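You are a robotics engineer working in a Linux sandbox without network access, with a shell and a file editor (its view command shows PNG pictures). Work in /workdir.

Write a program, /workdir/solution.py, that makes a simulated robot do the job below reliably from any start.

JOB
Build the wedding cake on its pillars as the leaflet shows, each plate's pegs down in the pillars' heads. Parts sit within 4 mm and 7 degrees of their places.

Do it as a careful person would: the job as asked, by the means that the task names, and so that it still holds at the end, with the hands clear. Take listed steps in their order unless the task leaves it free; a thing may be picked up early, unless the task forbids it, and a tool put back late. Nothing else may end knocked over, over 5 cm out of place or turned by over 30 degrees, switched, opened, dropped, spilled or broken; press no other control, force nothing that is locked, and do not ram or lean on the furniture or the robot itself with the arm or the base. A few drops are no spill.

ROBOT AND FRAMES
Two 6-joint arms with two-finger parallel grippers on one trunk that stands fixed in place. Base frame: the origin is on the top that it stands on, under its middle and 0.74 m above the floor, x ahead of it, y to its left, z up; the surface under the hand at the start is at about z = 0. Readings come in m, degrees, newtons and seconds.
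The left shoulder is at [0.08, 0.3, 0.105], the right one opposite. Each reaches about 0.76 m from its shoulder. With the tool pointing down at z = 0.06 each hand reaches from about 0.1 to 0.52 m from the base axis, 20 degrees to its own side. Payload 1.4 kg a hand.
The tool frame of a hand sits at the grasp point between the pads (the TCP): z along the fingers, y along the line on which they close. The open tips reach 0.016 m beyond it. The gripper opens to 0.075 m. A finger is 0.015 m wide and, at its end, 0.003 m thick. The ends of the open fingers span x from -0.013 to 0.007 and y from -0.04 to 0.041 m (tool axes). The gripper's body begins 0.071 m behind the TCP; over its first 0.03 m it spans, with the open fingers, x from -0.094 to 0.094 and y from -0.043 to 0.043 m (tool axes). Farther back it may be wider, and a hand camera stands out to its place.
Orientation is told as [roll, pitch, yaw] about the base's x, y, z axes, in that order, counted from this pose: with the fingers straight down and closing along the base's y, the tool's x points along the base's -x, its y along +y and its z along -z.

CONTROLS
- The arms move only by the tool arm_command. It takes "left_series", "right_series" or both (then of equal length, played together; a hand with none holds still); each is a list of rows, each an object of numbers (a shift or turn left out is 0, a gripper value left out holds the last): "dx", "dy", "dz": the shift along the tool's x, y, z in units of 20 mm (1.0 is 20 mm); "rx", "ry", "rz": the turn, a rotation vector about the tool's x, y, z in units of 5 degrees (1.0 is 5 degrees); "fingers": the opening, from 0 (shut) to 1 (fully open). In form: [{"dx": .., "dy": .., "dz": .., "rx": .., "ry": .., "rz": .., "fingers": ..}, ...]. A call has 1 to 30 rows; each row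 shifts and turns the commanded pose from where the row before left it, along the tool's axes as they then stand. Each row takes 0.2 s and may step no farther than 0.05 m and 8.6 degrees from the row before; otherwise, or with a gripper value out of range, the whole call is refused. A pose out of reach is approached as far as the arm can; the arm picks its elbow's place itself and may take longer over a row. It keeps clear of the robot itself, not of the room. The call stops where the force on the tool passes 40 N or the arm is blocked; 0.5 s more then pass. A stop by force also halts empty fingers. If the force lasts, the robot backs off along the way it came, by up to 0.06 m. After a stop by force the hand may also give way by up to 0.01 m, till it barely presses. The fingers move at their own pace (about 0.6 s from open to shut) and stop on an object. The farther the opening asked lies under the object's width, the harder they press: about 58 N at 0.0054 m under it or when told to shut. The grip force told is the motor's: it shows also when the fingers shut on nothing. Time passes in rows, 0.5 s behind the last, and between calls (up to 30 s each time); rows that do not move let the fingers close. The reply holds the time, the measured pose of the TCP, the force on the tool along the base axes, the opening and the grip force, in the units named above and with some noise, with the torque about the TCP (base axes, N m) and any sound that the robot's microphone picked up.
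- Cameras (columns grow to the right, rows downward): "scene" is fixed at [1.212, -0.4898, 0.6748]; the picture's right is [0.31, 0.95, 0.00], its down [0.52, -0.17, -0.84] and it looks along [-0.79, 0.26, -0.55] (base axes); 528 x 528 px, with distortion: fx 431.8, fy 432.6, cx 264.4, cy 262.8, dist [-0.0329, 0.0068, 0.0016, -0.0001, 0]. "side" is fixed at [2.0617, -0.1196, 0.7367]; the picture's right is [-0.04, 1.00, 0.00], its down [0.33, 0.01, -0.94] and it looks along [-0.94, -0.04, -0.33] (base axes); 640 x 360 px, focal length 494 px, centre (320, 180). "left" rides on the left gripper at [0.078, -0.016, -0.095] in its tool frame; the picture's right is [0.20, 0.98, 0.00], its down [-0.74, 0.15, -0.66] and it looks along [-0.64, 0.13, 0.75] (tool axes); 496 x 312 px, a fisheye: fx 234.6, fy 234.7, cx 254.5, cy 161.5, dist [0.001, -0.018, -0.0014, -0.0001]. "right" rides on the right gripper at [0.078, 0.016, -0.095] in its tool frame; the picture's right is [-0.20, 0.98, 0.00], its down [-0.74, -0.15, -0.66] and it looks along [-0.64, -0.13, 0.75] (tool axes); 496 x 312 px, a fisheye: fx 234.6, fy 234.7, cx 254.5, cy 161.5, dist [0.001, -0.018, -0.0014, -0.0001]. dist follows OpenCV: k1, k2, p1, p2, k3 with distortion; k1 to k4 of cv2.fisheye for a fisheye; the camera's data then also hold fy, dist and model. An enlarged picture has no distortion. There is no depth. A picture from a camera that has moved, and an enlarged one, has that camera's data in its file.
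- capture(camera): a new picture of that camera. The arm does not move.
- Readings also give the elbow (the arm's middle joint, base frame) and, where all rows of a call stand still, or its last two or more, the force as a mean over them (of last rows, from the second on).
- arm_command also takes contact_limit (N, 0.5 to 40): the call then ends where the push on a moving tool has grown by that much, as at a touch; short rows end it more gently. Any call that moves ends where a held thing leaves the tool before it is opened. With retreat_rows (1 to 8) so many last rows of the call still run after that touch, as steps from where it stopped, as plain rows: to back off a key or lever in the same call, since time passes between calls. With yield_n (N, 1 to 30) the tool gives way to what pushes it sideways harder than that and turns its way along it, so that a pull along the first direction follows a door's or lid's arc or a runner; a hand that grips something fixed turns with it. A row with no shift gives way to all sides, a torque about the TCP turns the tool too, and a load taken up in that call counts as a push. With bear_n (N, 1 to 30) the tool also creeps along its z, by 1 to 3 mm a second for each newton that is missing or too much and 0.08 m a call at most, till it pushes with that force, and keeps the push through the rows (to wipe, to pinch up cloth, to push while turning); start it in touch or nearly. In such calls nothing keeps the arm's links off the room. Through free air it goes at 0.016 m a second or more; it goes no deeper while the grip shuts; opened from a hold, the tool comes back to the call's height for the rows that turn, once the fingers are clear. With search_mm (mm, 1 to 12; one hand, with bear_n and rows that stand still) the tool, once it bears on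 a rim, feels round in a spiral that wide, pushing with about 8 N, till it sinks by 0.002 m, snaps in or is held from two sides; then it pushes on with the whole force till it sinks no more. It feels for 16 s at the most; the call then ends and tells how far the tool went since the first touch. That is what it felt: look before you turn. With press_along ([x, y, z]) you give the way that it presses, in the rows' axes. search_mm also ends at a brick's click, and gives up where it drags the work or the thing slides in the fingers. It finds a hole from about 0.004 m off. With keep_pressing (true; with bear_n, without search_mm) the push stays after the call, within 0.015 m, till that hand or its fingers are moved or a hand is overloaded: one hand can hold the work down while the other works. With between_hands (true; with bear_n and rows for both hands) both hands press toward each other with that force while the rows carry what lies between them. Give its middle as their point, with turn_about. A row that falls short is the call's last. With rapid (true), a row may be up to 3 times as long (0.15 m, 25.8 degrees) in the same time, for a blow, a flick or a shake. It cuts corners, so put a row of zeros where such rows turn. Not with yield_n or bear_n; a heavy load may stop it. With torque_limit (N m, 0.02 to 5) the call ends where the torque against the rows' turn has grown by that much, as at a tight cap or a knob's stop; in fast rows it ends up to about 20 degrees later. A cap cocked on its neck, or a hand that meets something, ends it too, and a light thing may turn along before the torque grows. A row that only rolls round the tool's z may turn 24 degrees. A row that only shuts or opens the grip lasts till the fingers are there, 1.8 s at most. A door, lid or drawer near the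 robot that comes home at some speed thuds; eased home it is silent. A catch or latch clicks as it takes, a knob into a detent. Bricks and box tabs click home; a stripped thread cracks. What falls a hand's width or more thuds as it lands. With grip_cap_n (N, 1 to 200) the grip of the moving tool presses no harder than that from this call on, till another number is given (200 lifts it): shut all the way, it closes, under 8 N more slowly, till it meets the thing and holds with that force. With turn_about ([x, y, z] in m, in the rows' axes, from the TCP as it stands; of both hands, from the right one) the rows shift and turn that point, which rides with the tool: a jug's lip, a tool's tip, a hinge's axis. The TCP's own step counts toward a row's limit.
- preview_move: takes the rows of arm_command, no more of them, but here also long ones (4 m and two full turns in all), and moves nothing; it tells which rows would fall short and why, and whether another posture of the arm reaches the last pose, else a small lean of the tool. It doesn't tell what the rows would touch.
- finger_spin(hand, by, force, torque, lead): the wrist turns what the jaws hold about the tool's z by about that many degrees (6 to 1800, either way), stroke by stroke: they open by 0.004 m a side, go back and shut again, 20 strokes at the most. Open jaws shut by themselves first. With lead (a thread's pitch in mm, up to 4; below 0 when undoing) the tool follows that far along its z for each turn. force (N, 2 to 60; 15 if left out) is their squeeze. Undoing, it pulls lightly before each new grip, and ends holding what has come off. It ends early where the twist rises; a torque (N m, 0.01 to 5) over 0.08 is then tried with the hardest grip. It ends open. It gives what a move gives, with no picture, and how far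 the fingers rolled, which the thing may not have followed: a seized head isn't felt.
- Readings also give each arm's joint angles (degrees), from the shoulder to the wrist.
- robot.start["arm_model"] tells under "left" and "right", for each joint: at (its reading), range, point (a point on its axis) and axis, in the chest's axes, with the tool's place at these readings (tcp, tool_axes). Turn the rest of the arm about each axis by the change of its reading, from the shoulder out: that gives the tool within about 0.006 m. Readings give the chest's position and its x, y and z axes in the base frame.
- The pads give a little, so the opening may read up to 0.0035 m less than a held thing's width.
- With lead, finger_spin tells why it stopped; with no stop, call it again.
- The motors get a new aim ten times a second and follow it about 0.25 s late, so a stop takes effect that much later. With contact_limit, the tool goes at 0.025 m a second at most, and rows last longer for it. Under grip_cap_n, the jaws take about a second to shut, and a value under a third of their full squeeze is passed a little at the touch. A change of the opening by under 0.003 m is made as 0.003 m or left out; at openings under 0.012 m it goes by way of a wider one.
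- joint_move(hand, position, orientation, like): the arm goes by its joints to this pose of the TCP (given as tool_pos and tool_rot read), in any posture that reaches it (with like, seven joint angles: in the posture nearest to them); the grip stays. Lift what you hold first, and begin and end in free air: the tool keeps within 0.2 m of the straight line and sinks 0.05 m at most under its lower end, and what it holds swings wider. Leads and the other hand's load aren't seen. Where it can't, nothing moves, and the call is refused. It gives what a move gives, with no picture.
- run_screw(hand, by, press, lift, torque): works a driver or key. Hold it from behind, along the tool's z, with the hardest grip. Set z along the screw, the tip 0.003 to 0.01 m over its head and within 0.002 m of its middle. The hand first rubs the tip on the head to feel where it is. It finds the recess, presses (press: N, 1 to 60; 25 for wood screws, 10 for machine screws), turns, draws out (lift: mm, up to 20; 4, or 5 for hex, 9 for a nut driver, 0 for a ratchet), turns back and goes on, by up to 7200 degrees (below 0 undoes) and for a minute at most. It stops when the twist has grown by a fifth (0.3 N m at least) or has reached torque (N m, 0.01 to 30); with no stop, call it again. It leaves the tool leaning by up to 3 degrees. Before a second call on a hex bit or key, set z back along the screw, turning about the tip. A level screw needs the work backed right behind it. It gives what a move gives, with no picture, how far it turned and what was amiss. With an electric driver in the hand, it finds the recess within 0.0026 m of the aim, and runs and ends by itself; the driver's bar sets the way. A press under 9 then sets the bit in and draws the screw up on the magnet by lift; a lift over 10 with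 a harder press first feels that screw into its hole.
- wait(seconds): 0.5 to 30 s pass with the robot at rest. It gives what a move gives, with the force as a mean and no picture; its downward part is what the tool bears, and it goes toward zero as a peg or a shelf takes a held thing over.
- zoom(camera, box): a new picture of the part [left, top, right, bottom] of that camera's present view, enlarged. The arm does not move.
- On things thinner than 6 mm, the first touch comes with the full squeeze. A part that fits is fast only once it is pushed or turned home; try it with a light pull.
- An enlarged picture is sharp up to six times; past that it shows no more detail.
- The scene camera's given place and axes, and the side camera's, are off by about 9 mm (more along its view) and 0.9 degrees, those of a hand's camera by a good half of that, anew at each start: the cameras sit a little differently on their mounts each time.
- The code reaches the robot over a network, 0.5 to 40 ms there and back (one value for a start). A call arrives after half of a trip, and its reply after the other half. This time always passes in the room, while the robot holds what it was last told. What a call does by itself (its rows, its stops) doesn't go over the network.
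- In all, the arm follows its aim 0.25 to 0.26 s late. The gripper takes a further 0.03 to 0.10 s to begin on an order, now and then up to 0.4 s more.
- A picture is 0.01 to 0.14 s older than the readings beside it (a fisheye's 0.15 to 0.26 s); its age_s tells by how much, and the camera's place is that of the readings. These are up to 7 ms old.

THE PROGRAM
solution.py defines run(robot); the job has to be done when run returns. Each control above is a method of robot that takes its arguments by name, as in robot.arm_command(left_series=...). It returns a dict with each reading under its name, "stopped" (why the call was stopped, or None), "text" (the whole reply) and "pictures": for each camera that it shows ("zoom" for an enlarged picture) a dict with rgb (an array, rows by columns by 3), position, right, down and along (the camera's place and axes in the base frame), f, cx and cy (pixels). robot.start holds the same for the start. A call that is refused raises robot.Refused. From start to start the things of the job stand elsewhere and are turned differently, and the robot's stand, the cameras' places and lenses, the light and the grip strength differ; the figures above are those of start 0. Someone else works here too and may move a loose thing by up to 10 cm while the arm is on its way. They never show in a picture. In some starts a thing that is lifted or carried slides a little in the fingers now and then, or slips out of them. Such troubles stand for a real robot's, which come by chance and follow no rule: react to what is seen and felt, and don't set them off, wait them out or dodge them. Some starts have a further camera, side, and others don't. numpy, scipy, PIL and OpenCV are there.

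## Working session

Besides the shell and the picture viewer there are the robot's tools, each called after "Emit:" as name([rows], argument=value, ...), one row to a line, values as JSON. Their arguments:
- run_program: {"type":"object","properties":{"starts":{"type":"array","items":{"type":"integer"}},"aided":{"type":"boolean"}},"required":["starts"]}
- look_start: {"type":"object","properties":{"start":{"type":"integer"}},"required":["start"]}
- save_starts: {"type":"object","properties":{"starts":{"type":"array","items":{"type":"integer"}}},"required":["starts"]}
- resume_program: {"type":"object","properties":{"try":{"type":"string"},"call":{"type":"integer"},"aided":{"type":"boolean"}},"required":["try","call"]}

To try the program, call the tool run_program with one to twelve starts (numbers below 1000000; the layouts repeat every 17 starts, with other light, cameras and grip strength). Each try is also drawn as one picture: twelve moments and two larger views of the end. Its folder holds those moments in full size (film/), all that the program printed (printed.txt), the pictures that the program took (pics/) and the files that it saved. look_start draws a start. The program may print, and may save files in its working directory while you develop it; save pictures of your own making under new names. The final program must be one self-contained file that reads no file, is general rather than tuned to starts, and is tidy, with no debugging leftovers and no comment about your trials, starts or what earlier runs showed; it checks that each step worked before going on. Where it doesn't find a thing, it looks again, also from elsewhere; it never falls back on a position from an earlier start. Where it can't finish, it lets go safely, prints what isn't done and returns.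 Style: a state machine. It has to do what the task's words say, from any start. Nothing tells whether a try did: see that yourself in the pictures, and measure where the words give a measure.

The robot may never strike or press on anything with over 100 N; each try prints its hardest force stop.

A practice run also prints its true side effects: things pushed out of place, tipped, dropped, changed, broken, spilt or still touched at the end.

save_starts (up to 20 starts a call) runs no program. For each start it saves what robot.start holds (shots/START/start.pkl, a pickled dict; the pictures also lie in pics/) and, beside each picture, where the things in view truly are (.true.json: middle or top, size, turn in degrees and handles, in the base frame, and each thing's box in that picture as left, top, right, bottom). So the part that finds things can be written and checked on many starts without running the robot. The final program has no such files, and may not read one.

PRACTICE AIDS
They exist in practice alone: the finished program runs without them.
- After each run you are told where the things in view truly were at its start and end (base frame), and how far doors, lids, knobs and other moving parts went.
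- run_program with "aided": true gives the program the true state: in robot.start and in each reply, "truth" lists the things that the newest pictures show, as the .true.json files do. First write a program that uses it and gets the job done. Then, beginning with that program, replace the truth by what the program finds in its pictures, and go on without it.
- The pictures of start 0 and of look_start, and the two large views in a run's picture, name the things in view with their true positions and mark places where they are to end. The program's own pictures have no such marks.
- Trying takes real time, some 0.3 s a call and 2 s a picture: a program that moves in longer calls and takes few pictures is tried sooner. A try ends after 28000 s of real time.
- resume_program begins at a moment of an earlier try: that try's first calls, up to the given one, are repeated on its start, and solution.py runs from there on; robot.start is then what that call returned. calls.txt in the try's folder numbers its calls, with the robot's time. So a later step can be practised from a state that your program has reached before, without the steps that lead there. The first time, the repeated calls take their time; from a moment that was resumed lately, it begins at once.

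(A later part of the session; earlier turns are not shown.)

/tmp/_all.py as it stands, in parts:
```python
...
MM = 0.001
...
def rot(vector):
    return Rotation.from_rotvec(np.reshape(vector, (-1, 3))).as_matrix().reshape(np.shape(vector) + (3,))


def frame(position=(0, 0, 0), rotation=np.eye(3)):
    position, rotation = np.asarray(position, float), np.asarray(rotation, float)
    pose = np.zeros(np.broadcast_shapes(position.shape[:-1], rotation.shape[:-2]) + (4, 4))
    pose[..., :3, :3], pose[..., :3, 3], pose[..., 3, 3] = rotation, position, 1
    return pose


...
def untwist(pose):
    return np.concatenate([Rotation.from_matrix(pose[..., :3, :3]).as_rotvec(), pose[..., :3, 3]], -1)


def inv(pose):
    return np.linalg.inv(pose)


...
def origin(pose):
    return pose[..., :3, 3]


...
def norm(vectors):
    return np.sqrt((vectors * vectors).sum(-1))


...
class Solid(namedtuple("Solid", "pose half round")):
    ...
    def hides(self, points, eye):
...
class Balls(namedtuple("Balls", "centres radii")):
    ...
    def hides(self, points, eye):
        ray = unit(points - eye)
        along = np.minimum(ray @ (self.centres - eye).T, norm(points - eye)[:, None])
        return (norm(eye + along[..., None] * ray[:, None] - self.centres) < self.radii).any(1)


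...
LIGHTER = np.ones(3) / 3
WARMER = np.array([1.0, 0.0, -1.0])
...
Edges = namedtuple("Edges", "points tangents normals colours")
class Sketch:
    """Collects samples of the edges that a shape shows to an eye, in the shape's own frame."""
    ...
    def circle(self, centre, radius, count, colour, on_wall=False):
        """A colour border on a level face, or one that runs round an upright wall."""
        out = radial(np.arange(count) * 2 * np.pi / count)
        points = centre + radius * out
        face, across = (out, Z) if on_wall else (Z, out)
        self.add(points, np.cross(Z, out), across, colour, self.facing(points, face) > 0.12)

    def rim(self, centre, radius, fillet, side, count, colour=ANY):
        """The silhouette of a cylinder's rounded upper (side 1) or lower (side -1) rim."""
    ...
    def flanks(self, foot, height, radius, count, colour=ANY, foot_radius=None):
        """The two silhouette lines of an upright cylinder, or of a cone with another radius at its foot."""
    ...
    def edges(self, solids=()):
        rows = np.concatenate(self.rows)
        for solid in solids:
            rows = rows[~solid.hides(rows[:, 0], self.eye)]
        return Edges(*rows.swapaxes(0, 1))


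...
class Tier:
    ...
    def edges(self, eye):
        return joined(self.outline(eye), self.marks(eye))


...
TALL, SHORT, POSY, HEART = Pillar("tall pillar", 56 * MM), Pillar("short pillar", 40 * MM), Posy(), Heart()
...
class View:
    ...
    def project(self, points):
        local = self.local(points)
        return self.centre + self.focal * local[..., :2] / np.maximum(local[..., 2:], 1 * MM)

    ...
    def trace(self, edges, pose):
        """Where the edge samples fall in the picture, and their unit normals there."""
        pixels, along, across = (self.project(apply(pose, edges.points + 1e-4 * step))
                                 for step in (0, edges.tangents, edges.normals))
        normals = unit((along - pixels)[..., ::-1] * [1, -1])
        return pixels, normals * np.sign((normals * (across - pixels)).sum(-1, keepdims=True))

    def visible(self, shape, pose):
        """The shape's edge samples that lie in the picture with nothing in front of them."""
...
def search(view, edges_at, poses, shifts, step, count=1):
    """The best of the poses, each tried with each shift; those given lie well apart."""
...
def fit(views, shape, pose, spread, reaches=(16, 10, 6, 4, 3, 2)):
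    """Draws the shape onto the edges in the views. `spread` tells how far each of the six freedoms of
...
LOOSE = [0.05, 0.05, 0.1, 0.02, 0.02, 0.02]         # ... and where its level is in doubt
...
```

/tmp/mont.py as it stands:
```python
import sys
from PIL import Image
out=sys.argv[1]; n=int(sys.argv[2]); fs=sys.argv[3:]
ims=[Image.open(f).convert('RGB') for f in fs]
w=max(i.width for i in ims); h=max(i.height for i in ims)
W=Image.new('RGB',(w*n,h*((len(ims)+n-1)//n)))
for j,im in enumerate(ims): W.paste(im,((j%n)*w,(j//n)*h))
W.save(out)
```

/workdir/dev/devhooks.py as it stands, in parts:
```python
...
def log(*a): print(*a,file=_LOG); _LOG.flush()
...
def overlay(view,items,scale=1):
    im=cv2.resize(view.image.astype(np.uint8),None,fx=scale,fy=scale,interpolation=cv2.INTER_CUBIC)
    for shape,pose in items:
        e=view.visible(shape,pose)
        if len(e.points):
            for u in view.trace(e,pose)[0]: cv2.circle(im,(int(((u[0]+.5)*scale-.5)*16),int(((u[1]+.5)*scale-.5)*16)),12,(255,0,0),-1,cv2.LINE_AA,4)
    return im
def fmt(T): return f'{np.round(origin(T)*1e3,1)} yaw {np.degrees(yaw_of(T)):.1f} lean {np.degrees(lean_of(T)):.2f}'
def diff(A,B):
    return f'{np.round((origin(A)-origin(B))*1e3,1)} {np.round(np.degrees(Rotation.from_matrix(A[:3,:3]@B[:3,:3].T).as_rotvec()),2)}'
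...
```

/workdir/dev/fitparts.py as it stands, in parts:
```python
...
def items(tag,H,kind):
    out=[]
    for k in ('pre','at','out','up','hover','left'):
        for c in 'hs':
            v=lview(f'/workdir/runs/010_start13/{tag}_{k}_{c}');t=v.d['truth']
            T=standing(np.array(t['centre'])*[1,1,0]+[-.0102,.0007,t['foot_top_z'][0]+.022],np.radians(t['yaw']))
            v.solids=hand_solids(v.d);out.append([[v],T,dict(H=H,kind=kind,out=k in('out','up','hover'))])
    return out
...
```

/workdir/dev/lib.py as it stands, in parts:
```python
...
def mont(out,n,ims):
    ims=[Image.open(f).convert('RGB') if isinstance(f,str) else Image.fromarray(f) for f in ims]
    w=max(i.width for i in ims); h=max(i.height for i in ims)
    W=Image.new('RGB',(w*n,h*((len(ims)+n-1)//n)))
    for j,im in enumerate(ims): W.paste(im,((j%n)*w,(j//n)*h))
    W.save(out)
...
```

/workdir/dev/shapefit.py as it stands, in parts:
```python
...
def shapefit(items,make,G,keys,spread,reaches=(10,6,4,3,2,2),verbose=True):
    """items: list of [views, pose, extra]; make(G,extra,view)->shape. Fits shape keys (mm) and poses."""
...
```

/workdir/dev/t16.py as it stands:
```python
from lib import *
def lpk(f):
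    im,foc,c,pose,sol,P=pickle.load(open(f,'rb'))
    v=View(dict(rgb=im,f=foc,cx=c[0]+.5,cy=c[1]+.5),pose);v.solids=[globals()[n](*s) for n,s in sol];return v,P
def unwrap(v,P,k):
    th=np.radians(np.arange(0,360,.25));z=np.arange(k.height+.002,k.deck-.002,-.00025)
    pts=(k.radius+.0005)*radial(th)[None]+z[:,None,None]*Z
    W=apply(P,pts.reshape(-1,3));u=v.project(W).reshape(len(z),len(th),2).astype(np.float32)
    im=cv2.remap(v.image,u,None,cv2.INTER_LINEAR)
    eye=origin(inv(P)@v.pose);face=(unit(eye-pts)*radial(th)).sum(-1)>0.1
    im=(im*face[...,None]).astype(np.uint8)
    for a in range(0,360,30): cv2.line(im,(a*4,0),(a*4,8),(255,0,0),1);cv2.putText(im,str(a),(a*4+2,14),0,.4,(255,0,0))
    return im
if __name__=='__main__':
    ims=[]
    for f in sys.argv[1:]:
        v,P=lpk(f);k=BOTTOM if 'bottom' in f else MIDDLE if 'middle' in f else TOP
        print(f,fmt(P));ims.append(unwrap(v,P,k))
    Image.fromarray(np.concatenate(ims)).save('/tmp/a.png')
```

```bash
cd /workdir/runs; awk '/== pinch 8/,0' 013_start1/log.txt | cut -c1-200 | tail -22 | head -13; for n in 0 1 2 16; do grep "pinch_.*inhand\|hand_over_\|seat_.*tier.*inhand" 013_start$n/log.txt | cut -c1-200; done; python3 /tmp/mont.py /tmp/a.png 3 013_start1/10[345]*.jpg 013_start16/*pinch_top*.jpg $(ls 013_start16/*hand_over_top*.jpg | head -1)
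```

```text
      play1  right t 533.2 p [ 375.8 -375.    18.7] read-cmd [-1.5  0.8  0.8] [-0.2   0.07 -0.11] F [-2.8, 0.6, 3.4] T [-0.06, 0.08, -0.04] w 0.0172 0.2 
      play1  right t 534.0 p [ 376.1 -374.4   20.9] read-cmd [-0.8  1.1  2.2] [-0.19 -0.05  0.02] F [1.0, 0.2, -1.8] T [-0.01, -0.06, -0.03] w 0.0172 0.0 
      play1  right t 534.7 p [ 374.5 -374.5   19.7] read-cmd [-1.8  1.3  2.3] [-0.13 -0.04  0.08] F [0.5, 1.4, 2.8] T [-0.01, 0.07, -0.04] w 0.0172 0.1 
   ## truth moved top cake tier (array([ 0.448, -0.373,  0.031]), 139.0) -> [ 0.461 -0.379  0.038] 139.0 tilt 16 t 536.0
      play3 0 right t 536.0 p [ 383.  -376.6   37.2] read-cmd [ 7.1 -0.9 19.7] [-0.64 -4.93 -1.12] F [0.0, 0.0, 4.3] T [0.01, -0.36, 0.06] w 0.0056 55.6 
      play24  right t 541.4 p [ 374.2 -373.5  184.5] read-cmd [-1.4  1.1 -5.1] [-0.1   1.65  0.28] F [2.1, 0.1, -1.7] T [-0.02, 0.16, 0.02] w 0.0043 56.1 
      play1  right t 542.1 p [ 374.2 -373.5  184.4] read-cmd [-1.4  1.1 -5.2] [-0.06  1.75  0.27] F [2.0, 0.7, -1.5] T [0.01, 0.14, 0.0] w 0.0043 56.0 
   105_pinch_top_tier_right s=0.55 n=189 [ 444.8 -368.3  169.6] yaw 2.8 lean 1.11 d [13.6  1.9  5.7] [ 1.41 -1.88 -1.57] TRUE [-6.  2.  3.] yaw 141.0 tilt 1 inhand [-28.8  12.6  65.1]
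== hand_over 8 t 542.1 cpu 63
    route right 2 [ -1. -24. 141. -23.  73. -96.]
      play12  right t 549.8 p [ 441.6 -297.3  277.8] read-cmd [-1.6  0.6 -7.2] [ 0.25  2.07 -0.01] F [-0.1, -0.4, 1.8] T [-0.05, 0.25, 0.0] w 0.0043 56.4 
      play1  right t 550.5 p [ 441.6 -297.4  277.7] read-cmd [-1.6  0.5 -7.3] [ 0.25  2.07 -0.01] F [-0.8, -0.2, 0.2] T [-0.07, 0.11, -0.03] w 0.0043 56.2 
   106_hand_over_top_tier_right s=0.68 n=181 [ 497.9 -249.2  259.7] yaw 20.1 lean 2.51 d [-0.1  0.2 -1.1] [-0.31  0.4  20.08] TRUE [-6.  8.  3.] yaw 178.0 tilt 4 inhand [-30.5  12.5  68.8]
   065_pinch_middle_tier_right s=0.74 n=245 [ 613.4 -274.3  128.7] yaw 15.0 lean 3.72 d [9.8 5.  1.3] [-2.34  1.65 -2.25] TRUE [2. 7. 1.] yaw 135.0 tilt 3 inhand [ 31.5 -18.6  88.9]
   066_hand_over_middle_tier_right s=0.66 n=224 [ 500.5 -150.5  163.6] yaw 14.2 lean 1.12 d [ 0.5  0.1 -0.5] [-0.07  0.33 -1.2 ] TRUE [5. 9. 0.] yaw 135.0 tilt 0 inhand [ 31.2 -19.1  89.2]
   067_hand_over_middle_tier_left s=0.16 n=237 [ 490.2 -149.2  161.4] yaw 13.7 lean 2.11 d [-10.1   1.3  -2.4] [-0.66  0.75 -0.42] TRUE [-5. 11. -2.] yaw 135.0 tilt 1 
   065_pinch_middle_tier_right s=0.80 n=205 [ 606.8 -270.2  129.9] yaw 19.8 lean 2.18 d [5.1 5.1 3.1] [-0.58  0.84 -0.96] TRUE [-11.   2.  -1.] yaw 139.0 tilt 1 inhand [ -6.9 -16.8  92. ]
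   066_hand_over_middle_tier_right s=0.57 n=204 [549.1 -96.1 162.4] yaw 31.1 lean 1.77 d [ 1.4  1.2 -0.6] [-0.13 -0.03  0.5 ] TRUE [-11.   4.  -0.] yaw 150.0 tilt 1 inhand [ -7.6 -17.3  93.7]
   067_hand_over_middle_tier_left s=0.83 n=236 [546.4 -96.1 161.2] yaw 30.5 lean 1.59 d [-2.6 -0.  -1.3] [ 0.9  -0.49 -0.64] TRUE [-13.   3.  -1.] yaw 150.0 tilt 1 
   068_hand_over_middle_tier_left s=0.82 n=217 [545.7 -96.8 161.3] yaw 30.4 lean 1.64 d [-0.7 -0.7  0. ] [-0.    0.07 -0.05] TRUE [-14.   3.  -1.] yaw 150.0 tilt 1 
   070_seat_middle_tier_left s=0.81 n=189 [ 346.7 -138.3  150.7] yaw 11.6 lean 1.10 d [-0.1  0.3 -1.8] [1.24 0.31 0.7 ] TRUE [-12.   3.  -3.] yaw 130.0 tilt 1 inhand [ 0.6 15.2 87.3]
   072_seat_middle_tier_left s=0.83 n=191 [ 347.2 -138.4  132.3] yaw 11.2 lean 0.27 d [-0.2 -0.  -0.4] [-0.03 -0.02 -0.33] TRUE [-12.   3.  -3.] yaw 130.0 tilt 1 inhand [ 0.8 15.6 87.3]
   074_seat_middle_tier_left s=0.77 n=190 [ 347.1 -138.   130.4] yaw 11.1 lean 0.07 d [-0.  -0.1  0.4] [ 0.01  0.   -0.27] TRUE [-13.   3.  -2.] yaw 130.0 tilt 1 inhand [ 0.8 15.1 87.4]
   105_pinch_top_tier_right s=0.55 n=189 [ 444.8 -368.3  169.6] yaw 2.8 lean 1.11 d [13.6  1.9  5.7] [ 1.41 -1.88 -1.57] TRUE [-6.  2.  3.] yaw 141.0 tilt 1 inhand [-28.8  12.6  65.1]
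   106_hand_over_top_tier_right s=0.68 n=181 [ 497.9 -249.2  259.7] yaw 20.1 lean 2.51 d [-0.1  0.2 -1.1] [-0.31  0.4  20.08] TRUE [-6.  8.  3.] yaw 178.0 tilt 4 inhand [-30.5  12.5  68.8]
   107_hand_over_top_tier_left s=0.28 n=207 [ 517.9 -264.6  258.7] yaw 22.0 lean 2.08 d [ 20.1 -15.4  -0.6] [ 0.11 -0.52  1.91] TRUE [14. -7.  3.] yaw 178.0 tilt 5 
   071_pinch_middle_tier_right s=0.81 n=200 [ 640.5 -296.7  128.5] yaw 10.3 lean 2.47 d [7.4 3.3 2.5] [-1.32  1.68 -2.78] TRUE [ 3. -6. -1.] yaw 130.0 tilt 1 inhand [ 32.1 -17.4  86. ]
   072_hand_over_middle_tier_right s=0.66 n=192 [ 549.6 -196.1  149. ] yaw -14.8 lean 3.67 d [ 0.2  0.4 -0.5] [ 0.07  0.28 -0.09] TRUE [ 6. -3. -1.] yaw 105.0 tilt 3 inhand [ 32.3 -17.9  86.3]
   073_hand_over_middle_tier_left s=0.65 n=348 [ 550.  -195.9  148.9] yaw -15.9 lean 2.89 d [ 0.5  0.1 -0.2] [ 0.01 -0.78 -1.16] TRUE [ 6. -3. -1.] yaw 105.0 tilt 3 
   074_hand_over_middle_tier_left s=0.64 n=344 [ 548.  -198.   149.1] yaw -16.1 lean 2.96 d [-1.9 -2.   0.2] [-0.07  0.07 -0.19] TRUE [ 4. -5. -0.] yaw 105.0 tilt 3 
   076_seat_middle_tier_left s=0.64 n=309 [ 385.3 -161.2  151.3] yaw 17.3 lean 1.12 d [ 0.2  1.1 -1.3] [0.61 0.73 0.41] TRUE [ 5. -3.  3.] yaw 138.0 tilt 1 inhand [  0.3 -15.1  87.4]
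   078_seat_middle_tier_left s=0.60 n=307 [ 385.9 -162.   136.5] yaw 16.8 lean 0.54 d [-0.1 -0.   0.1] [-0.32 -0.23 -0.05] TRUE [ 5. -2.  3.] yaw 138.0 tilt 0 inhand [  0.2 -15.   87.4]
   080_seat_middle_tier_left s=0.61 n=309 [ 387.7 -160.7  133.9] yaw 17.0 lean 0.33 d [-0.1  0.1 -0.2] [-0.03  0.    0.05] TRUE [ 7. -1.  2.] yaw 138.0 tilt 0 inhand [  0.2 -15.2  87.2]
   082_seat_middle_tier_left s=0.59 n=310 [ 389.  -160.5  135.9] yaw 17.0 lean 0.22 d [ 0.2 -0.2  0. ] [-0.03 -0.02  0.03] TRUE [ 6. -2.  2.] yaw 138.0 tilt 0 inhand [  0.2 -15.2  87.5]
   074_pinch_middle_tier_right s=0.79 n=196 [ 621.5 -315.3  129.7] yaw 19.2 lean 2.66 d [6.1 2.8 2. ] [-1.6   1.44 -2.45] TRUE [ 11. -16.  -1.] yaw 139.0 tilt 2 inhand [ 32.7 -18.   84.8]
   075_hand_over_middle_tier_right s=0.78 n=182 [ 548.2 -200.9  159. ] yaw 15.2 lean 1.58 d [ 0.1  0.2 -0.3] [-0.15  0.1  -0.07] TRUE [ 11. -14.  -1.] yaw 135.0 tilt 1 inhand [ 32.8 -18.3  84.9]
   076_hand_over_middle_tier_left s=0.65 n=350 [ 549.3 -201.6  159.5] yaw 15.7 lean 0.54 d [ 1.2 -0.8  0.5] [ 0.56 -0.91  0.43] TRUE [ 12. -16.  -0.] yaw 135.0 tilt 1 
   077_hand_over_middle_tier_left s=0.60 n=327 [ 549.4 -201.1  159. ] yaw 15.5 lean 0.50 d [ 0.1  0.4 -0.5] [ 0.01 -0.03 -0.11] TRUE [ 12. -15.  -0.] yaw 135.0 tilt 1 
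   079_seat_middle_tier_left s=0.65 n=301 [ 403.6 -127.9  153.3] yaw 18.4 lean 0.61 d [-0.3 -1.3  0.7] [ 0.42 -0.18  0.71] TRUE [ 12. -17.   1.] yaw 137.0 tilt 0 inhand [ -0.9 -14.1  89.4]
   081_seat_middle_tier_left s=0.63 n=301 [ 407.1 -125.5  134.4] yaw 17.2 lean 0.60 d [ 0.1  0.1 -0.2] [ 0.01 -0.15 -0.4 ] TRUE [ 14. -16.  -0.] yaw 136.0 tilt 1 inhand [ -0.8 -14.2  89.3]
   083_seat_middle_tier_left s=0.59 n=300 [ 408.9 -125.   133.3] yaw 18.5 lean 0.19 d [0.1 0.3 0. ] [0.09 0.04 0.08] TRUE [ 12. -18.   1.] yaw 138.0 tilt 0 inhand [ -0.7 -14.2  89. ]
   085_seat_middle_tier_left s=0.62 n=301 [ 406.8 -126.7  133.6] yaw 17.9 lean 0.55 d [-0.3 -0.3 -0. ] [ 0.02 -0.05 -0.13] TRUE [ 11. -18.   0.] yaw 137.0 tilt 0 inhand [ -1.1 -14.3  89.3]
   115_pinch_top_tier_right s=0.59 n=147 [ 448.8 -385.8  168.8] yaw 16.1 lean 0.93 d [ 8.3 -2.8  4.2] [-0.35 -1.28 -7.52] TRUE [ 15. -16.  -0.] yaw 135.0 tilt 1 inhand [-24.5  14.5  61.6]
   116_hand_over_top_tier_right s=0.62 n=201 [ 500.8 -209.   259.5] yaw 89.0 lean 1.09 d [-0.6 -5.6 -2.1] [-1.06 -1.38 -0.47] TRUE [ 11. -19.  -1.] yaw -151.0 tilt 2 inhand [-20.6  16.6  57.6]
   117_hand_over_top_tier_left s=0.76 n=246 [ 499.9 -206.1  259.3] yaw 89.6 lean 2.38 d [-0.8  3.  -0.1] [0.94 2.16 0.52] TRUE [ 11. -16.  -1.] yaw -151.0 tilt 2 
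   118_hand_over_top_tier_left s=0.80 n=216 [ 498.7 -206.6  259.4] yaw 90.7 lean 2.71 d [-1.1 -0.5  0. ] [0.45 0.32 1.16] TRUE [ 10. -17.  -1.] yaw -151.0 tilt 2 
   120_seat_top_tier_left s=0.81 n=160 [ 405.7 -126.9  246.5] yaw 135.2 lean 0.76 d [1.3 0.8 0. ] [-0.27  0.09 -2.02] TRUE [ 13. -19.   1.] yaw -105.0 tilt 1 inhand [-0.3 14.2 61.3]
   122_seat_top_tier_left s=0.81 n=160 [ 407.1 -128.5  228.2] yaw 135.6 lean 0.88 d [-0.1 -0.2 -0.1] [ 0.01  0.18 -1.28] TRUE [ 13. -19.   0.] yaw -103.0 tilt 1 inhand [-0.1 14.3 61.4]
```

View /tmp/a.png

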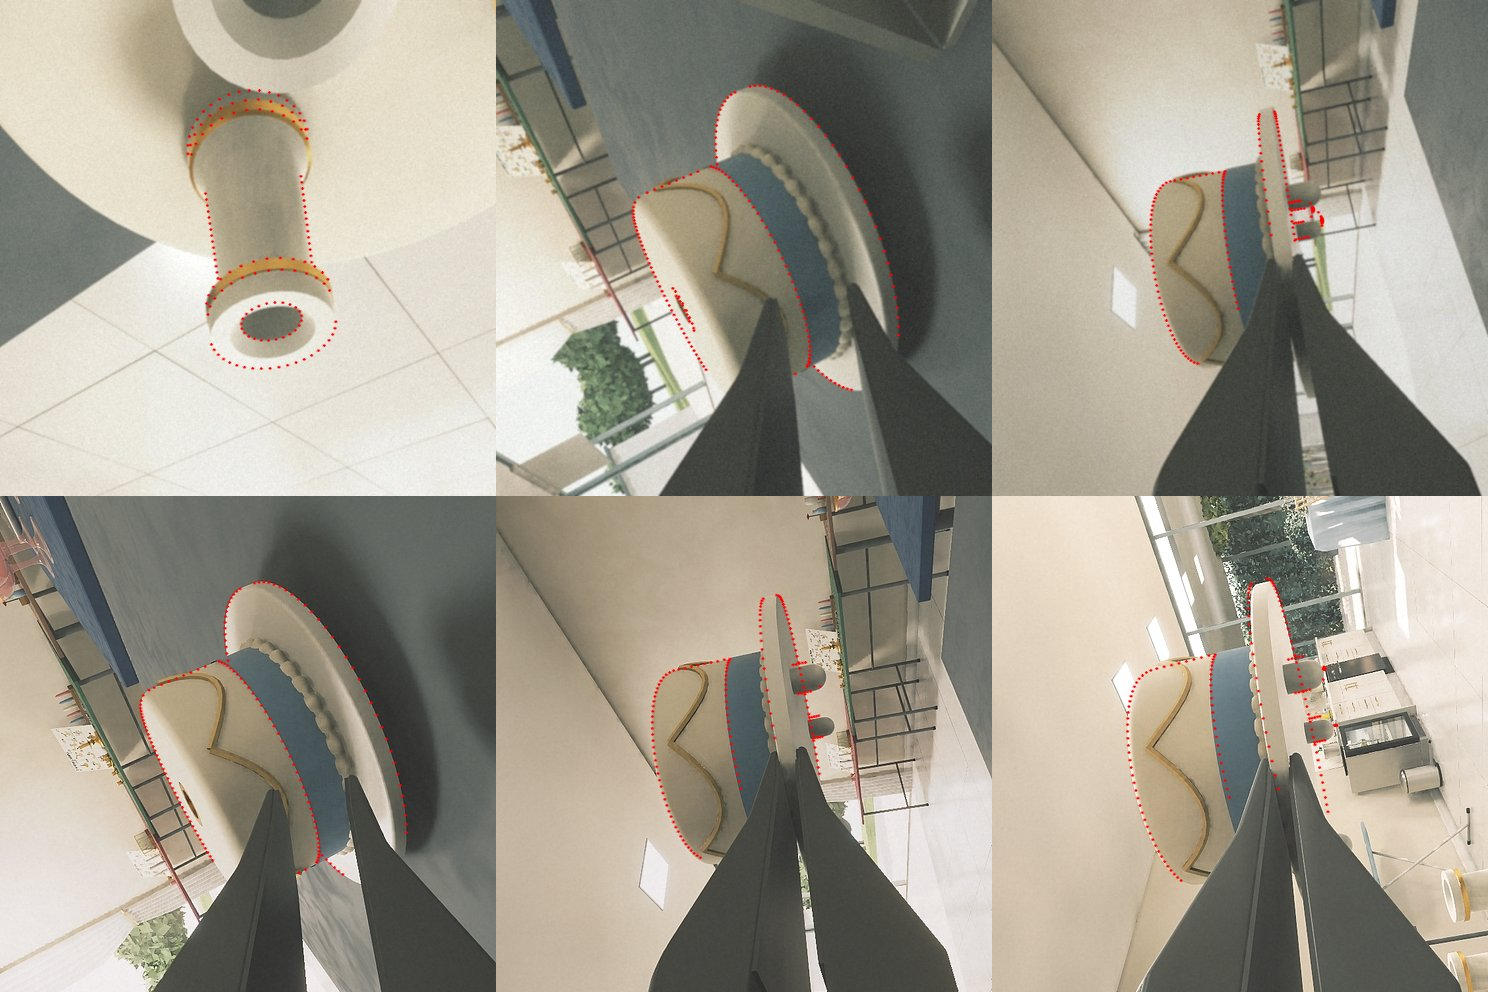

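```bash
cd /workdir/runs; python3 /tmp/mont.py /tmp/a.png 3 012_start13/069*.jpg 012_start13/073*.jpg 012_start13/075*.jpg $(ls 013_start16/*seat_tall*.jpg | head -1) $(ls 013_start2/*seat_tall*.jpg | head -1) $(ls 013_start2/*seat_short*.jpg | head -1); cat ../dev/shapefit.py; sed -n 1,63p ../dev/fitparts.py | cut -c1-220 | head -40
```

```text
from lib import *
def shapefit(items,make,G,keys,spread,reaches=(10,6,4,3,2,2),verbose=True):
    """items: list of [views, pose, extra]; make(G,extra,view)->shape. Fits shape keys (mm) and poses."""
    for reach in reaches:
        H=np.eye(len(keys))*0.05;g=np.zeros(len(keys));st=[];allr=[]
        for it in items:
            A=[];B=[];r=[]
            for v in it[0]:
                pose=it[1];eye=origin(inv(pose)@v.pose);e=make(G,it[2],v)(eye);P=apply(pose,e.points);px,n=v.trace(e,pose)
                keep=v.inside(px)
                for so in v.solids+[b.moved(pose) for b in it[2].get('body',[])]: keep&=~so.hides(P,origin(v.pose))
                off,s=v.nearest_edges(px,n,e.colours,reach);keep&=s>2
                f=lambda Q:((v.project(Q)-px)*n).sum(1)[keep]
                A.append(np.array([f(apply(pose@twist(d),e.points))/1e-5 for d in np.eye(6)*1e-5]).T)
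                cols=[]
                for k in keys:
                    e2=make({**G,k:G[k]+1e-4},it[2],v)(eye)
                    cols.append(f(apply(pose,e2.points))/1e-4 if len(e2.points)==len(e.points) else np.zeros(keep.sum()))
                B.append(np.array(cols).T);r.append(off[keep])
            A,B,r=map(np.concatenate,(A,B,r));w=1/(1+(r/(reach/4))**2);allr.append(r)
            Hi=np.linalg.inv(A.T@(A*w[:,None])+np.diag(np.array(spread)**-2.));AB=A.T@(B*w[:,None]);ga=A.T@(w*r)
            H+=B.T@(B*w[:,None])-AB.T@Hi@AB;g+=B.T@(w*r)-AB.T@Hi@ga;st.append((Hi,AB,ga))
        d=np.linalg.solve(H,g)
        for k,x in zip(keys,d):G[k]+=x
        for it,(Hi,AB,ga) in zip(items,st): it[1]=it[1]@twist(Hi@(ga-AB@d))
        if verbose: print(reach,np.median(abs(np.concatenate(allr))).round(2),{k:round(float(G[k]),2) for k in keys})
    print('sd',(np.sqrt(np.diag(np.linalg.inv(H)))*.3).round(2))
    return G
from lib import *
from shapefit import shapefit
def peg(s,G,colour=ANY):
    s.flanks(-G['pc']*MM*Z,(G['pc']-1)*MM,G['pr']*MM,10,colour)
    s.flanks(-21.5*MM*Z,(21.5-G['pc'])*MM,G['pr']*MM,5,colour,foot_radius=G['pt']*MM)
def pillar(G,ex,v):
    H=ex['H']
    def shape(eye):
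        s=Sketch(eye);g={k:x*MM for k,x in G.items()};h=H*MM
        if ex['out']: peg(s,G)
        s.flanks(8*MM*Z,h-19*MM,g['sr2'],16,foot_radius=g['sr'])
        for z,c in ((g['b0'],WARMER),(g['b1'],-WARMER),(h-g['b2'],WARMER),(h-g['b3'],-WARMER)): s.circle(z*Z,g['br'],32,c,on_wall=True)
        s.rim(h*Z,g['fr'],.3*MM,1,40);s.rim(g['z0']*Z,g['fr0'],.3*MM,-1,40)
        if eye[2]-h>.55*norm(eye[:2]): s.circle((h-g['bd'])*Z,g['bore'],24,LIGHTER)
        return s.edges() 
    return shape
def base(G,ex,v):
    def shape(eye):
        s=Sketch(eye);g={k:x*MM for k,x in G.items()}
        if ex['out']: peg(s,G)
        s.flanks(1*MM*Z,g['h']-3*MM,g['r'],8);s.rim(0*Z,g['r'],g['f0'],-1,48)
        if ex['kind']=='heart':
            t=np.linspace(.35,np.pi-.55,15)
            for side in (-1,1):
                s.wire(np.c_[side*g['hx']*np.sin(t)**3,0*t,g['hz']+g['hs']*(13*np.cos(t)-5*np.cos(2*t)-2*np.cos(3*t)-np.cos(4*t))/16],g['w'])
            s.rim(g['h']*Z,g['r'],1.5*MM,1,48)
        return s.edges()
    return shape
def hid(shape,ex):
    def f(eye):
        e=shape(eye);k=np.ones(len(e.points),bool)
        for b in ex['body']: k&=~b.hides(e.points,eye)
        return Edges(*(p[k] for p in e))
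    return f
def hand_solids(d): return [x.grown(.7*MM).moved(np.array(d['tool'])) for x in finger_solids(d['opening'])+[RAIL]]
def items(tag,H,kind):
    out=[]
    for k in ('pre','at','out','up','hover','left'):
        for c in 'hs':
            v=lview(f'/workdir/runs/010_start13/{tag}_{k}_{c}');t=v.d['truth']
```

View /tmp/a.png

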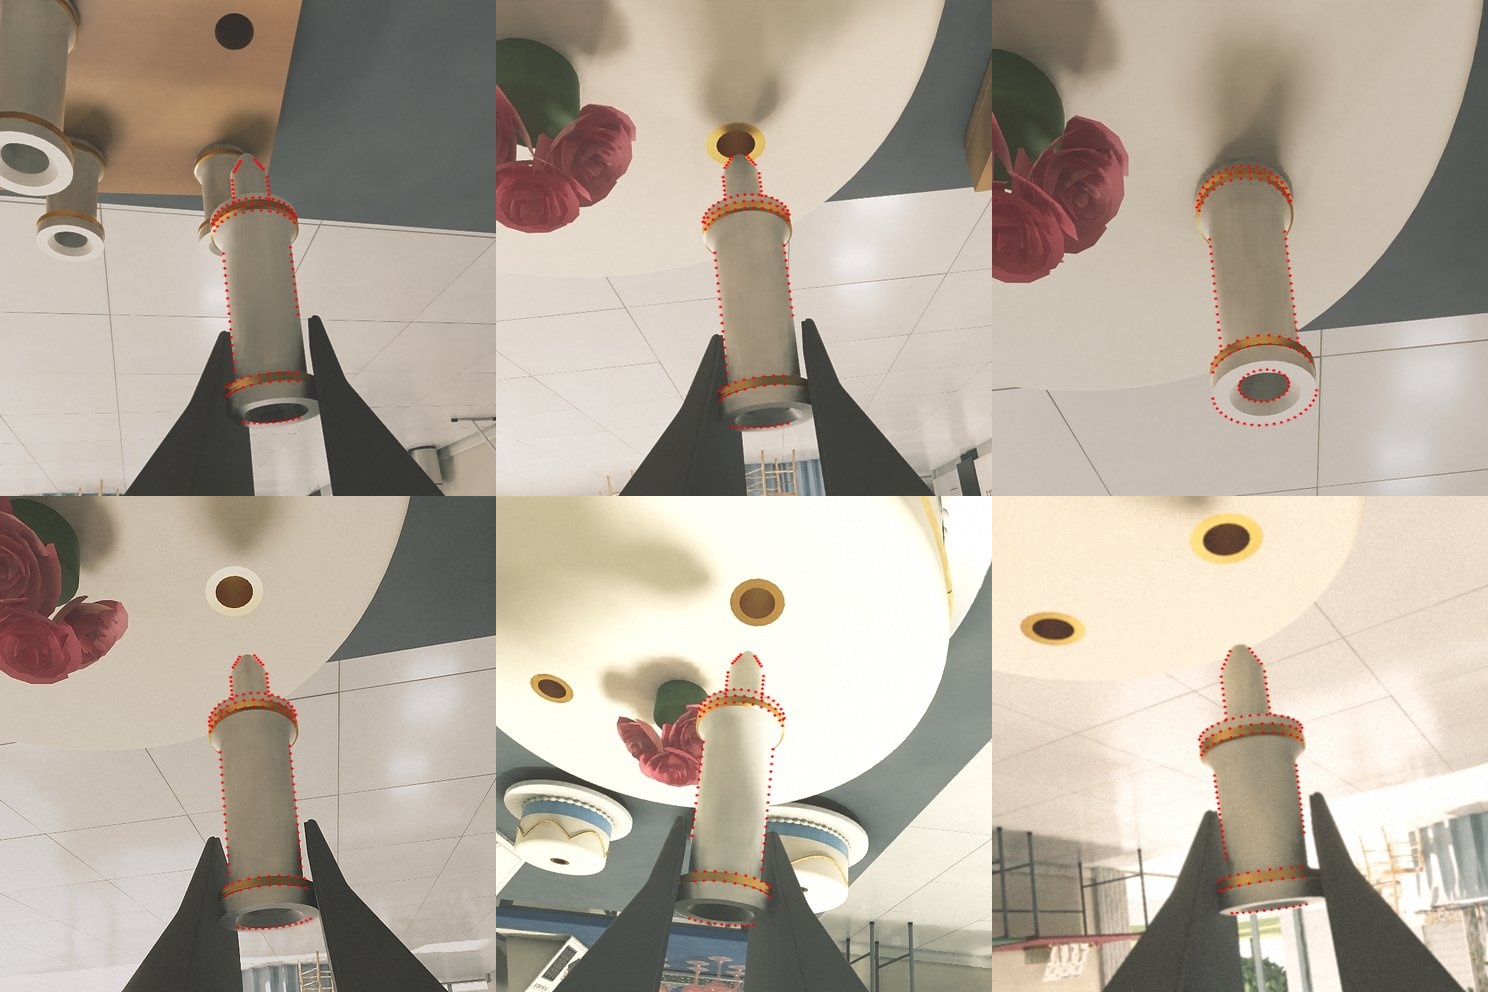

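```bash
cd /workdir; cat > dev/t18.py <<'E'
from t16 import *
from shapefit import shapefit
import re
def entries(pat):
    for d in sorted(glob.glob('runs/01[23]_*')):
        for l in open(d+'/log.txt'):
            w=l.split()
            if w and re.search(pat,w[0]):
                m=re.search(r' d \[([^\]]*)\] \[([^\]]*)\]',l);t=re.search(r'tilt (\d+)',l)
                yield d+'/'+w[0]+'.pkl',np.array(m[1].split(),float)*MM if m else None,np.radians(np.array(m[2].split(),float)) if m else None,int(t[1]) if t else None
def pillar(G,ex,v):
    H=ex['H']
    def shape(eye):
        s=Sketch(eye);g={k:x*MM for k,x in G.items()};h=H*MM
        if ex['out']:
            s.flanks(-g['pc']*Z,g['pc']-MM,g['pr'],10);s.flanks(-21.5*MM*Z,21.5*MM-g['pc'],g['pr'],5,foot_radius=g['pt'])
        s.flanks(8*MM*Z,h-19*MM,g['sr2'],16,foot_radius=g['sr'])
        for z,c,r in ((g['b0'],WARMER,g['br']),(g['b1'],-WARMER,g['br']),(h-g['b2'],WARMER,g['br']),(h-g['b3'],-WARMER,g['br'])): s.circle(z*Z,r,32,c,on_wall=True)
        s.rim(h*Z,g['fr'],.3*MM,1,40);s.rim(g['z0']*Z,g['fr0'],.3*MM,-1,40)
        if eye[2]-h>.55*norm(eye[:2]): s.circle((h-g['bd'])*Z,g['bore'],24,LIGHTER)
        return s.edges()
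    return shape
if __name__=='__main__':
    its=[];tr=[]
    for f,d,r,t in entries('check_(tall|short)'):
        v,P=lpk(f);k=TALL if 'tall' in f else SHORT
        its.append([[v],frame(origin(P)-d,rot(-r)@P[:3,:3]),dict(H=k.height*1e3,out=False,body=k.core)])
    G=dict(pc=15.9,pr=5.15,pt=2.1,sr=9.5,sr2=9.1,b0=2.1,b1=4.1,b2=6.5,b3=4.25,br=12,fr=12,fr0=12,bd=2.5,bore=5.8,z0=0)
    P0=[i[1] for i in its];print(len(its))
    for rep in range(3):
        for i,P in zip(its,P0): i[1]=P
        G=shapefit(its,pillar,G,['sr','sr2','b0','b1','b2','b3','br','fr','fr0','bd','bore'],[.003,.003,.001,.0001,.0001,.00002],reaches=(8,5,3),verbose=rep==2)
    print(np.mean([untwist(inv(P)@i[1]) for i,P in zip(its,P0)],0)*1e3)
    for f,d,r,t in list(entries('seat_(tall|short)'))[::3]:
        v,P=lpk(f);k=TALL if 'tall' in f else SHORT;ex=dict(H=k.height*1e3,out=True)
        sh=lambda eye:(lambda e:Edges(*(p[~np.any([b.hides(e.points,eye) for b in k.core],0)] for p in e)))(pillar(G,ex,v)(eye))
        F=fit([v],sh,P,LOOSE);print(f[9:-10],t,round(F.support,2),fmt(F.pose),diff(F.pose,P))
E
python3 dev/t18.py
```

```text
27
sd [0.01 0.01 0.01 0.01 0.01 0.01 0.01 0.01 0.01 0.01 0.  ]
sd [0.01 0.01 0.01 0.01 0.01 0.01 0.01 0.01 0.01 0.01 0.  ]
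8 0.87 {'sr': 9.53, 'sr2': 8.71, 'b0': 1.62, 'b1': 5.05, 'b2': 6.66, 'b3': 4.5, 'br': 11.88, 'fr': 12.06, 'fr0': 11.96, 'bd': 2.41, 'bore': 5.73}
5 0.5 {'sr': 9.49, 'sr2': 8.73, 'b0': 1.66, 'b1': 5.09, 'b2': 6.65, 'b3': 4.5, 'br': 11.89, 'fr': 12.06, 'fr0': 12.0, 'bd': 2.42, 'bore': 5.74}
3 0.39 {'sr': 9.45, 'sr2': 8.77, 'b0': 1.69, 'b1': 5.11, 'b2': 6.64, 'b3': 4.49, 'br': 11.9, 'fr': 12.05, 'fr0': 12.05, 'bd': 2.45, 'bore': 5.76}
sd [0.01 0.01 0.01 0.01 0.01 0.01 0.01 0.01 0.01 0.01 0.  ]
[ 1.1799  0.4754  0.0007 -0.0712  0.048  -0.0019]
start13/071_seat_tall_pillar 2 0.74 [367.7 -78.1 120.9] yaw 124.3 lean 1.11 [-0.6 -0.7  1.2] [ 1.04 -1.21  0.01]
start13/087_seat_tall_pillar 3 0.56 [ 345.  -167.3   98.7] yaw 104.6 lean 0.49 [ 0.2  0.  -0. ] [-0.11  0.19  0.  ]
start13/129_seat_short_pillar 2 0.64 [375.5 -95.1 232.9] yaw 114.5 lean 0.78 [-0.5 -0.3  0.5] [ 0.24 -0.64 -0.01]
start13/144_seat_short_pillar 1 0.66 [ 358.9 -151.3  210.6] yaw 94.2 lean 0.14 [-0.3 -0.1  0.4] [ 0.11 -0.36 -0.  ]
start0/043_seat_tall_pillar 1 0.76 [365.5 -93.3 119. ] yaw 112.7 lean 0.23 [-0.8 -0.4  1.4] [ 0.75 -1.41  0.  ]
start0/053_seat_tall_pillar 2 0.61 [ 336.4 -183.5   98.7] yaw 92.9 lean 0.95 [ 0.3  0.1 -0.1] [-0.5 -0.  -0. ]
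start1/043_seat_tall_pillar 2 0.73 [333.  -85.9 118.7] yaw 110.5 lean 1.37 [-0.8 -0.6  1.4] [ 1.05 -1.35 -0.01]
start1/053_seat_tall_pillar 3 0.67 [ 303.1 -176.6  101.1] yaw 100.3 lean 2.67 [-1.6 -0.5  2.1] [ 0.61 -2.55  0.01]
start1/081_seat_short_pillar 2 0.64 [ 340.2 -105.1  227. ] yaw 111.4 lean 0.56 [0.3 0.1 0.1] [-0.58  0.11 -0.  ]
start1/091_seat_short_pillar 1 0.62 [ 320.9 -161.3  229.9] yaw 90.9 lean 1.22 [0.2 0.1 0. ] [-0.5   0.23  0.01]
start1/101_seat_short_pillar 2 0.66 [ 379.8 -150.6  210.3] yaw 81.3 lean 0.65 [ 0.1 -0.   0.1] [-0.49  0.17  0.  ]
start16/058_seat_tall_pillar 1 0.62 [ 363.3 -166.1  119.5] yaw 107.8 lean 2.03 [ 0.1  0.1 -0. ] [-0.22  0.19  0.01]
start16/068_seat_tall_pillar 2 0.72 [ 457.5 -137.6  120.2] yaw 127.8 lean 1.13 [-0.8 -0.3  1.1] [ 0.56 -1.43  0.  ]
start16/093_seat_short_pillar 1 0.64 [395.1 -95.5 209.6] yaw 126.6 lean 0.47 [0.3 0.1 0.1] [-0.29  0.23  0.  ]
start16/103_seat_short_pillar 1 0.66 [ 382.4 -152.4  209.8] yaw 107.3 lean 0.57 [0.2 0.1 0.1] [-0.43  0.2   0.  ]
start2/045_seat_tall_pilla 1 0.65 [ 366.7 -106.2  119.6] yaw 157.0 lean 0.30 [-0.7  0.6  0.9] [-0.69 -0.53 -0.  ]
start2/051_seat_tall_pilla 2 0.57 [ 371.7 -108.9   98.6] yaw 157.3 lean 0.20 [ 0.2 -0.3 -0.1] [ 0.24 -0.06  0.  ]
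start2/065_seat_tall_pillar 2 0.58 [ 440.4 -174.4  119.6] yaw 116.9 lean 0.62 [ 0.  -0.   0.1] [-0.25  0.05  0.  ]
start2/090_seat_short_pillar 1 0.71 [ 377.4 -131.4  210.8] yaw 106.8 lean 0.62 [0.2 0.1 0.1] [-0.42  0.43  0.  ]
start2/104_seat_short_pillar 1 0.67 [ 420.  -169.9  228.6] yaw 116.3 lean 1.04 [0.2 0.1 0.1] [-0.32  0.53 -0.  ]
```

```bash
cd /workdir; cat > dev/t19.py <<'E'
from t16 import *
ims=[]
for f in ['012_start13/073*','013_start2/090_seat*','013_start1/053_seat*']:
    v,P=lpk(glob.glob('runs/'+f+'.pkl')[0]);k=TALL if 'tall' in glob.glob('runs/'+f+'.pkl')[0] else SHORT
    for z,h in ((-.005,65),(k.height-.006,65)):
        u=v.project(origin(P@frame(z*Z))).astype(int);o=overlay(v,[(k.edges,P)],1)
        big=cv2.resize(v.image.astype(np.uint8),None,fx=4,fy=4,interpolation=cv2.INTER_CUBIC)
        e=v.visible(k.edges,P)
        for p in v.trace(e,P)[0]: cv2.circle(big,(int((p[0]+.5)*4),int((p[1]+.5)*4)),1,(255,0,0),-1)
        ims.append(big[max(u[1]-h,0)*4:(u[1]+h)*4,(u[0]-h)*4:(u[0]+h)*4])
mont('/tmp/a.png',3,ims[::2]+ims[1::2])
E
python3 dev/t19.py
```

```text
(no output)
```

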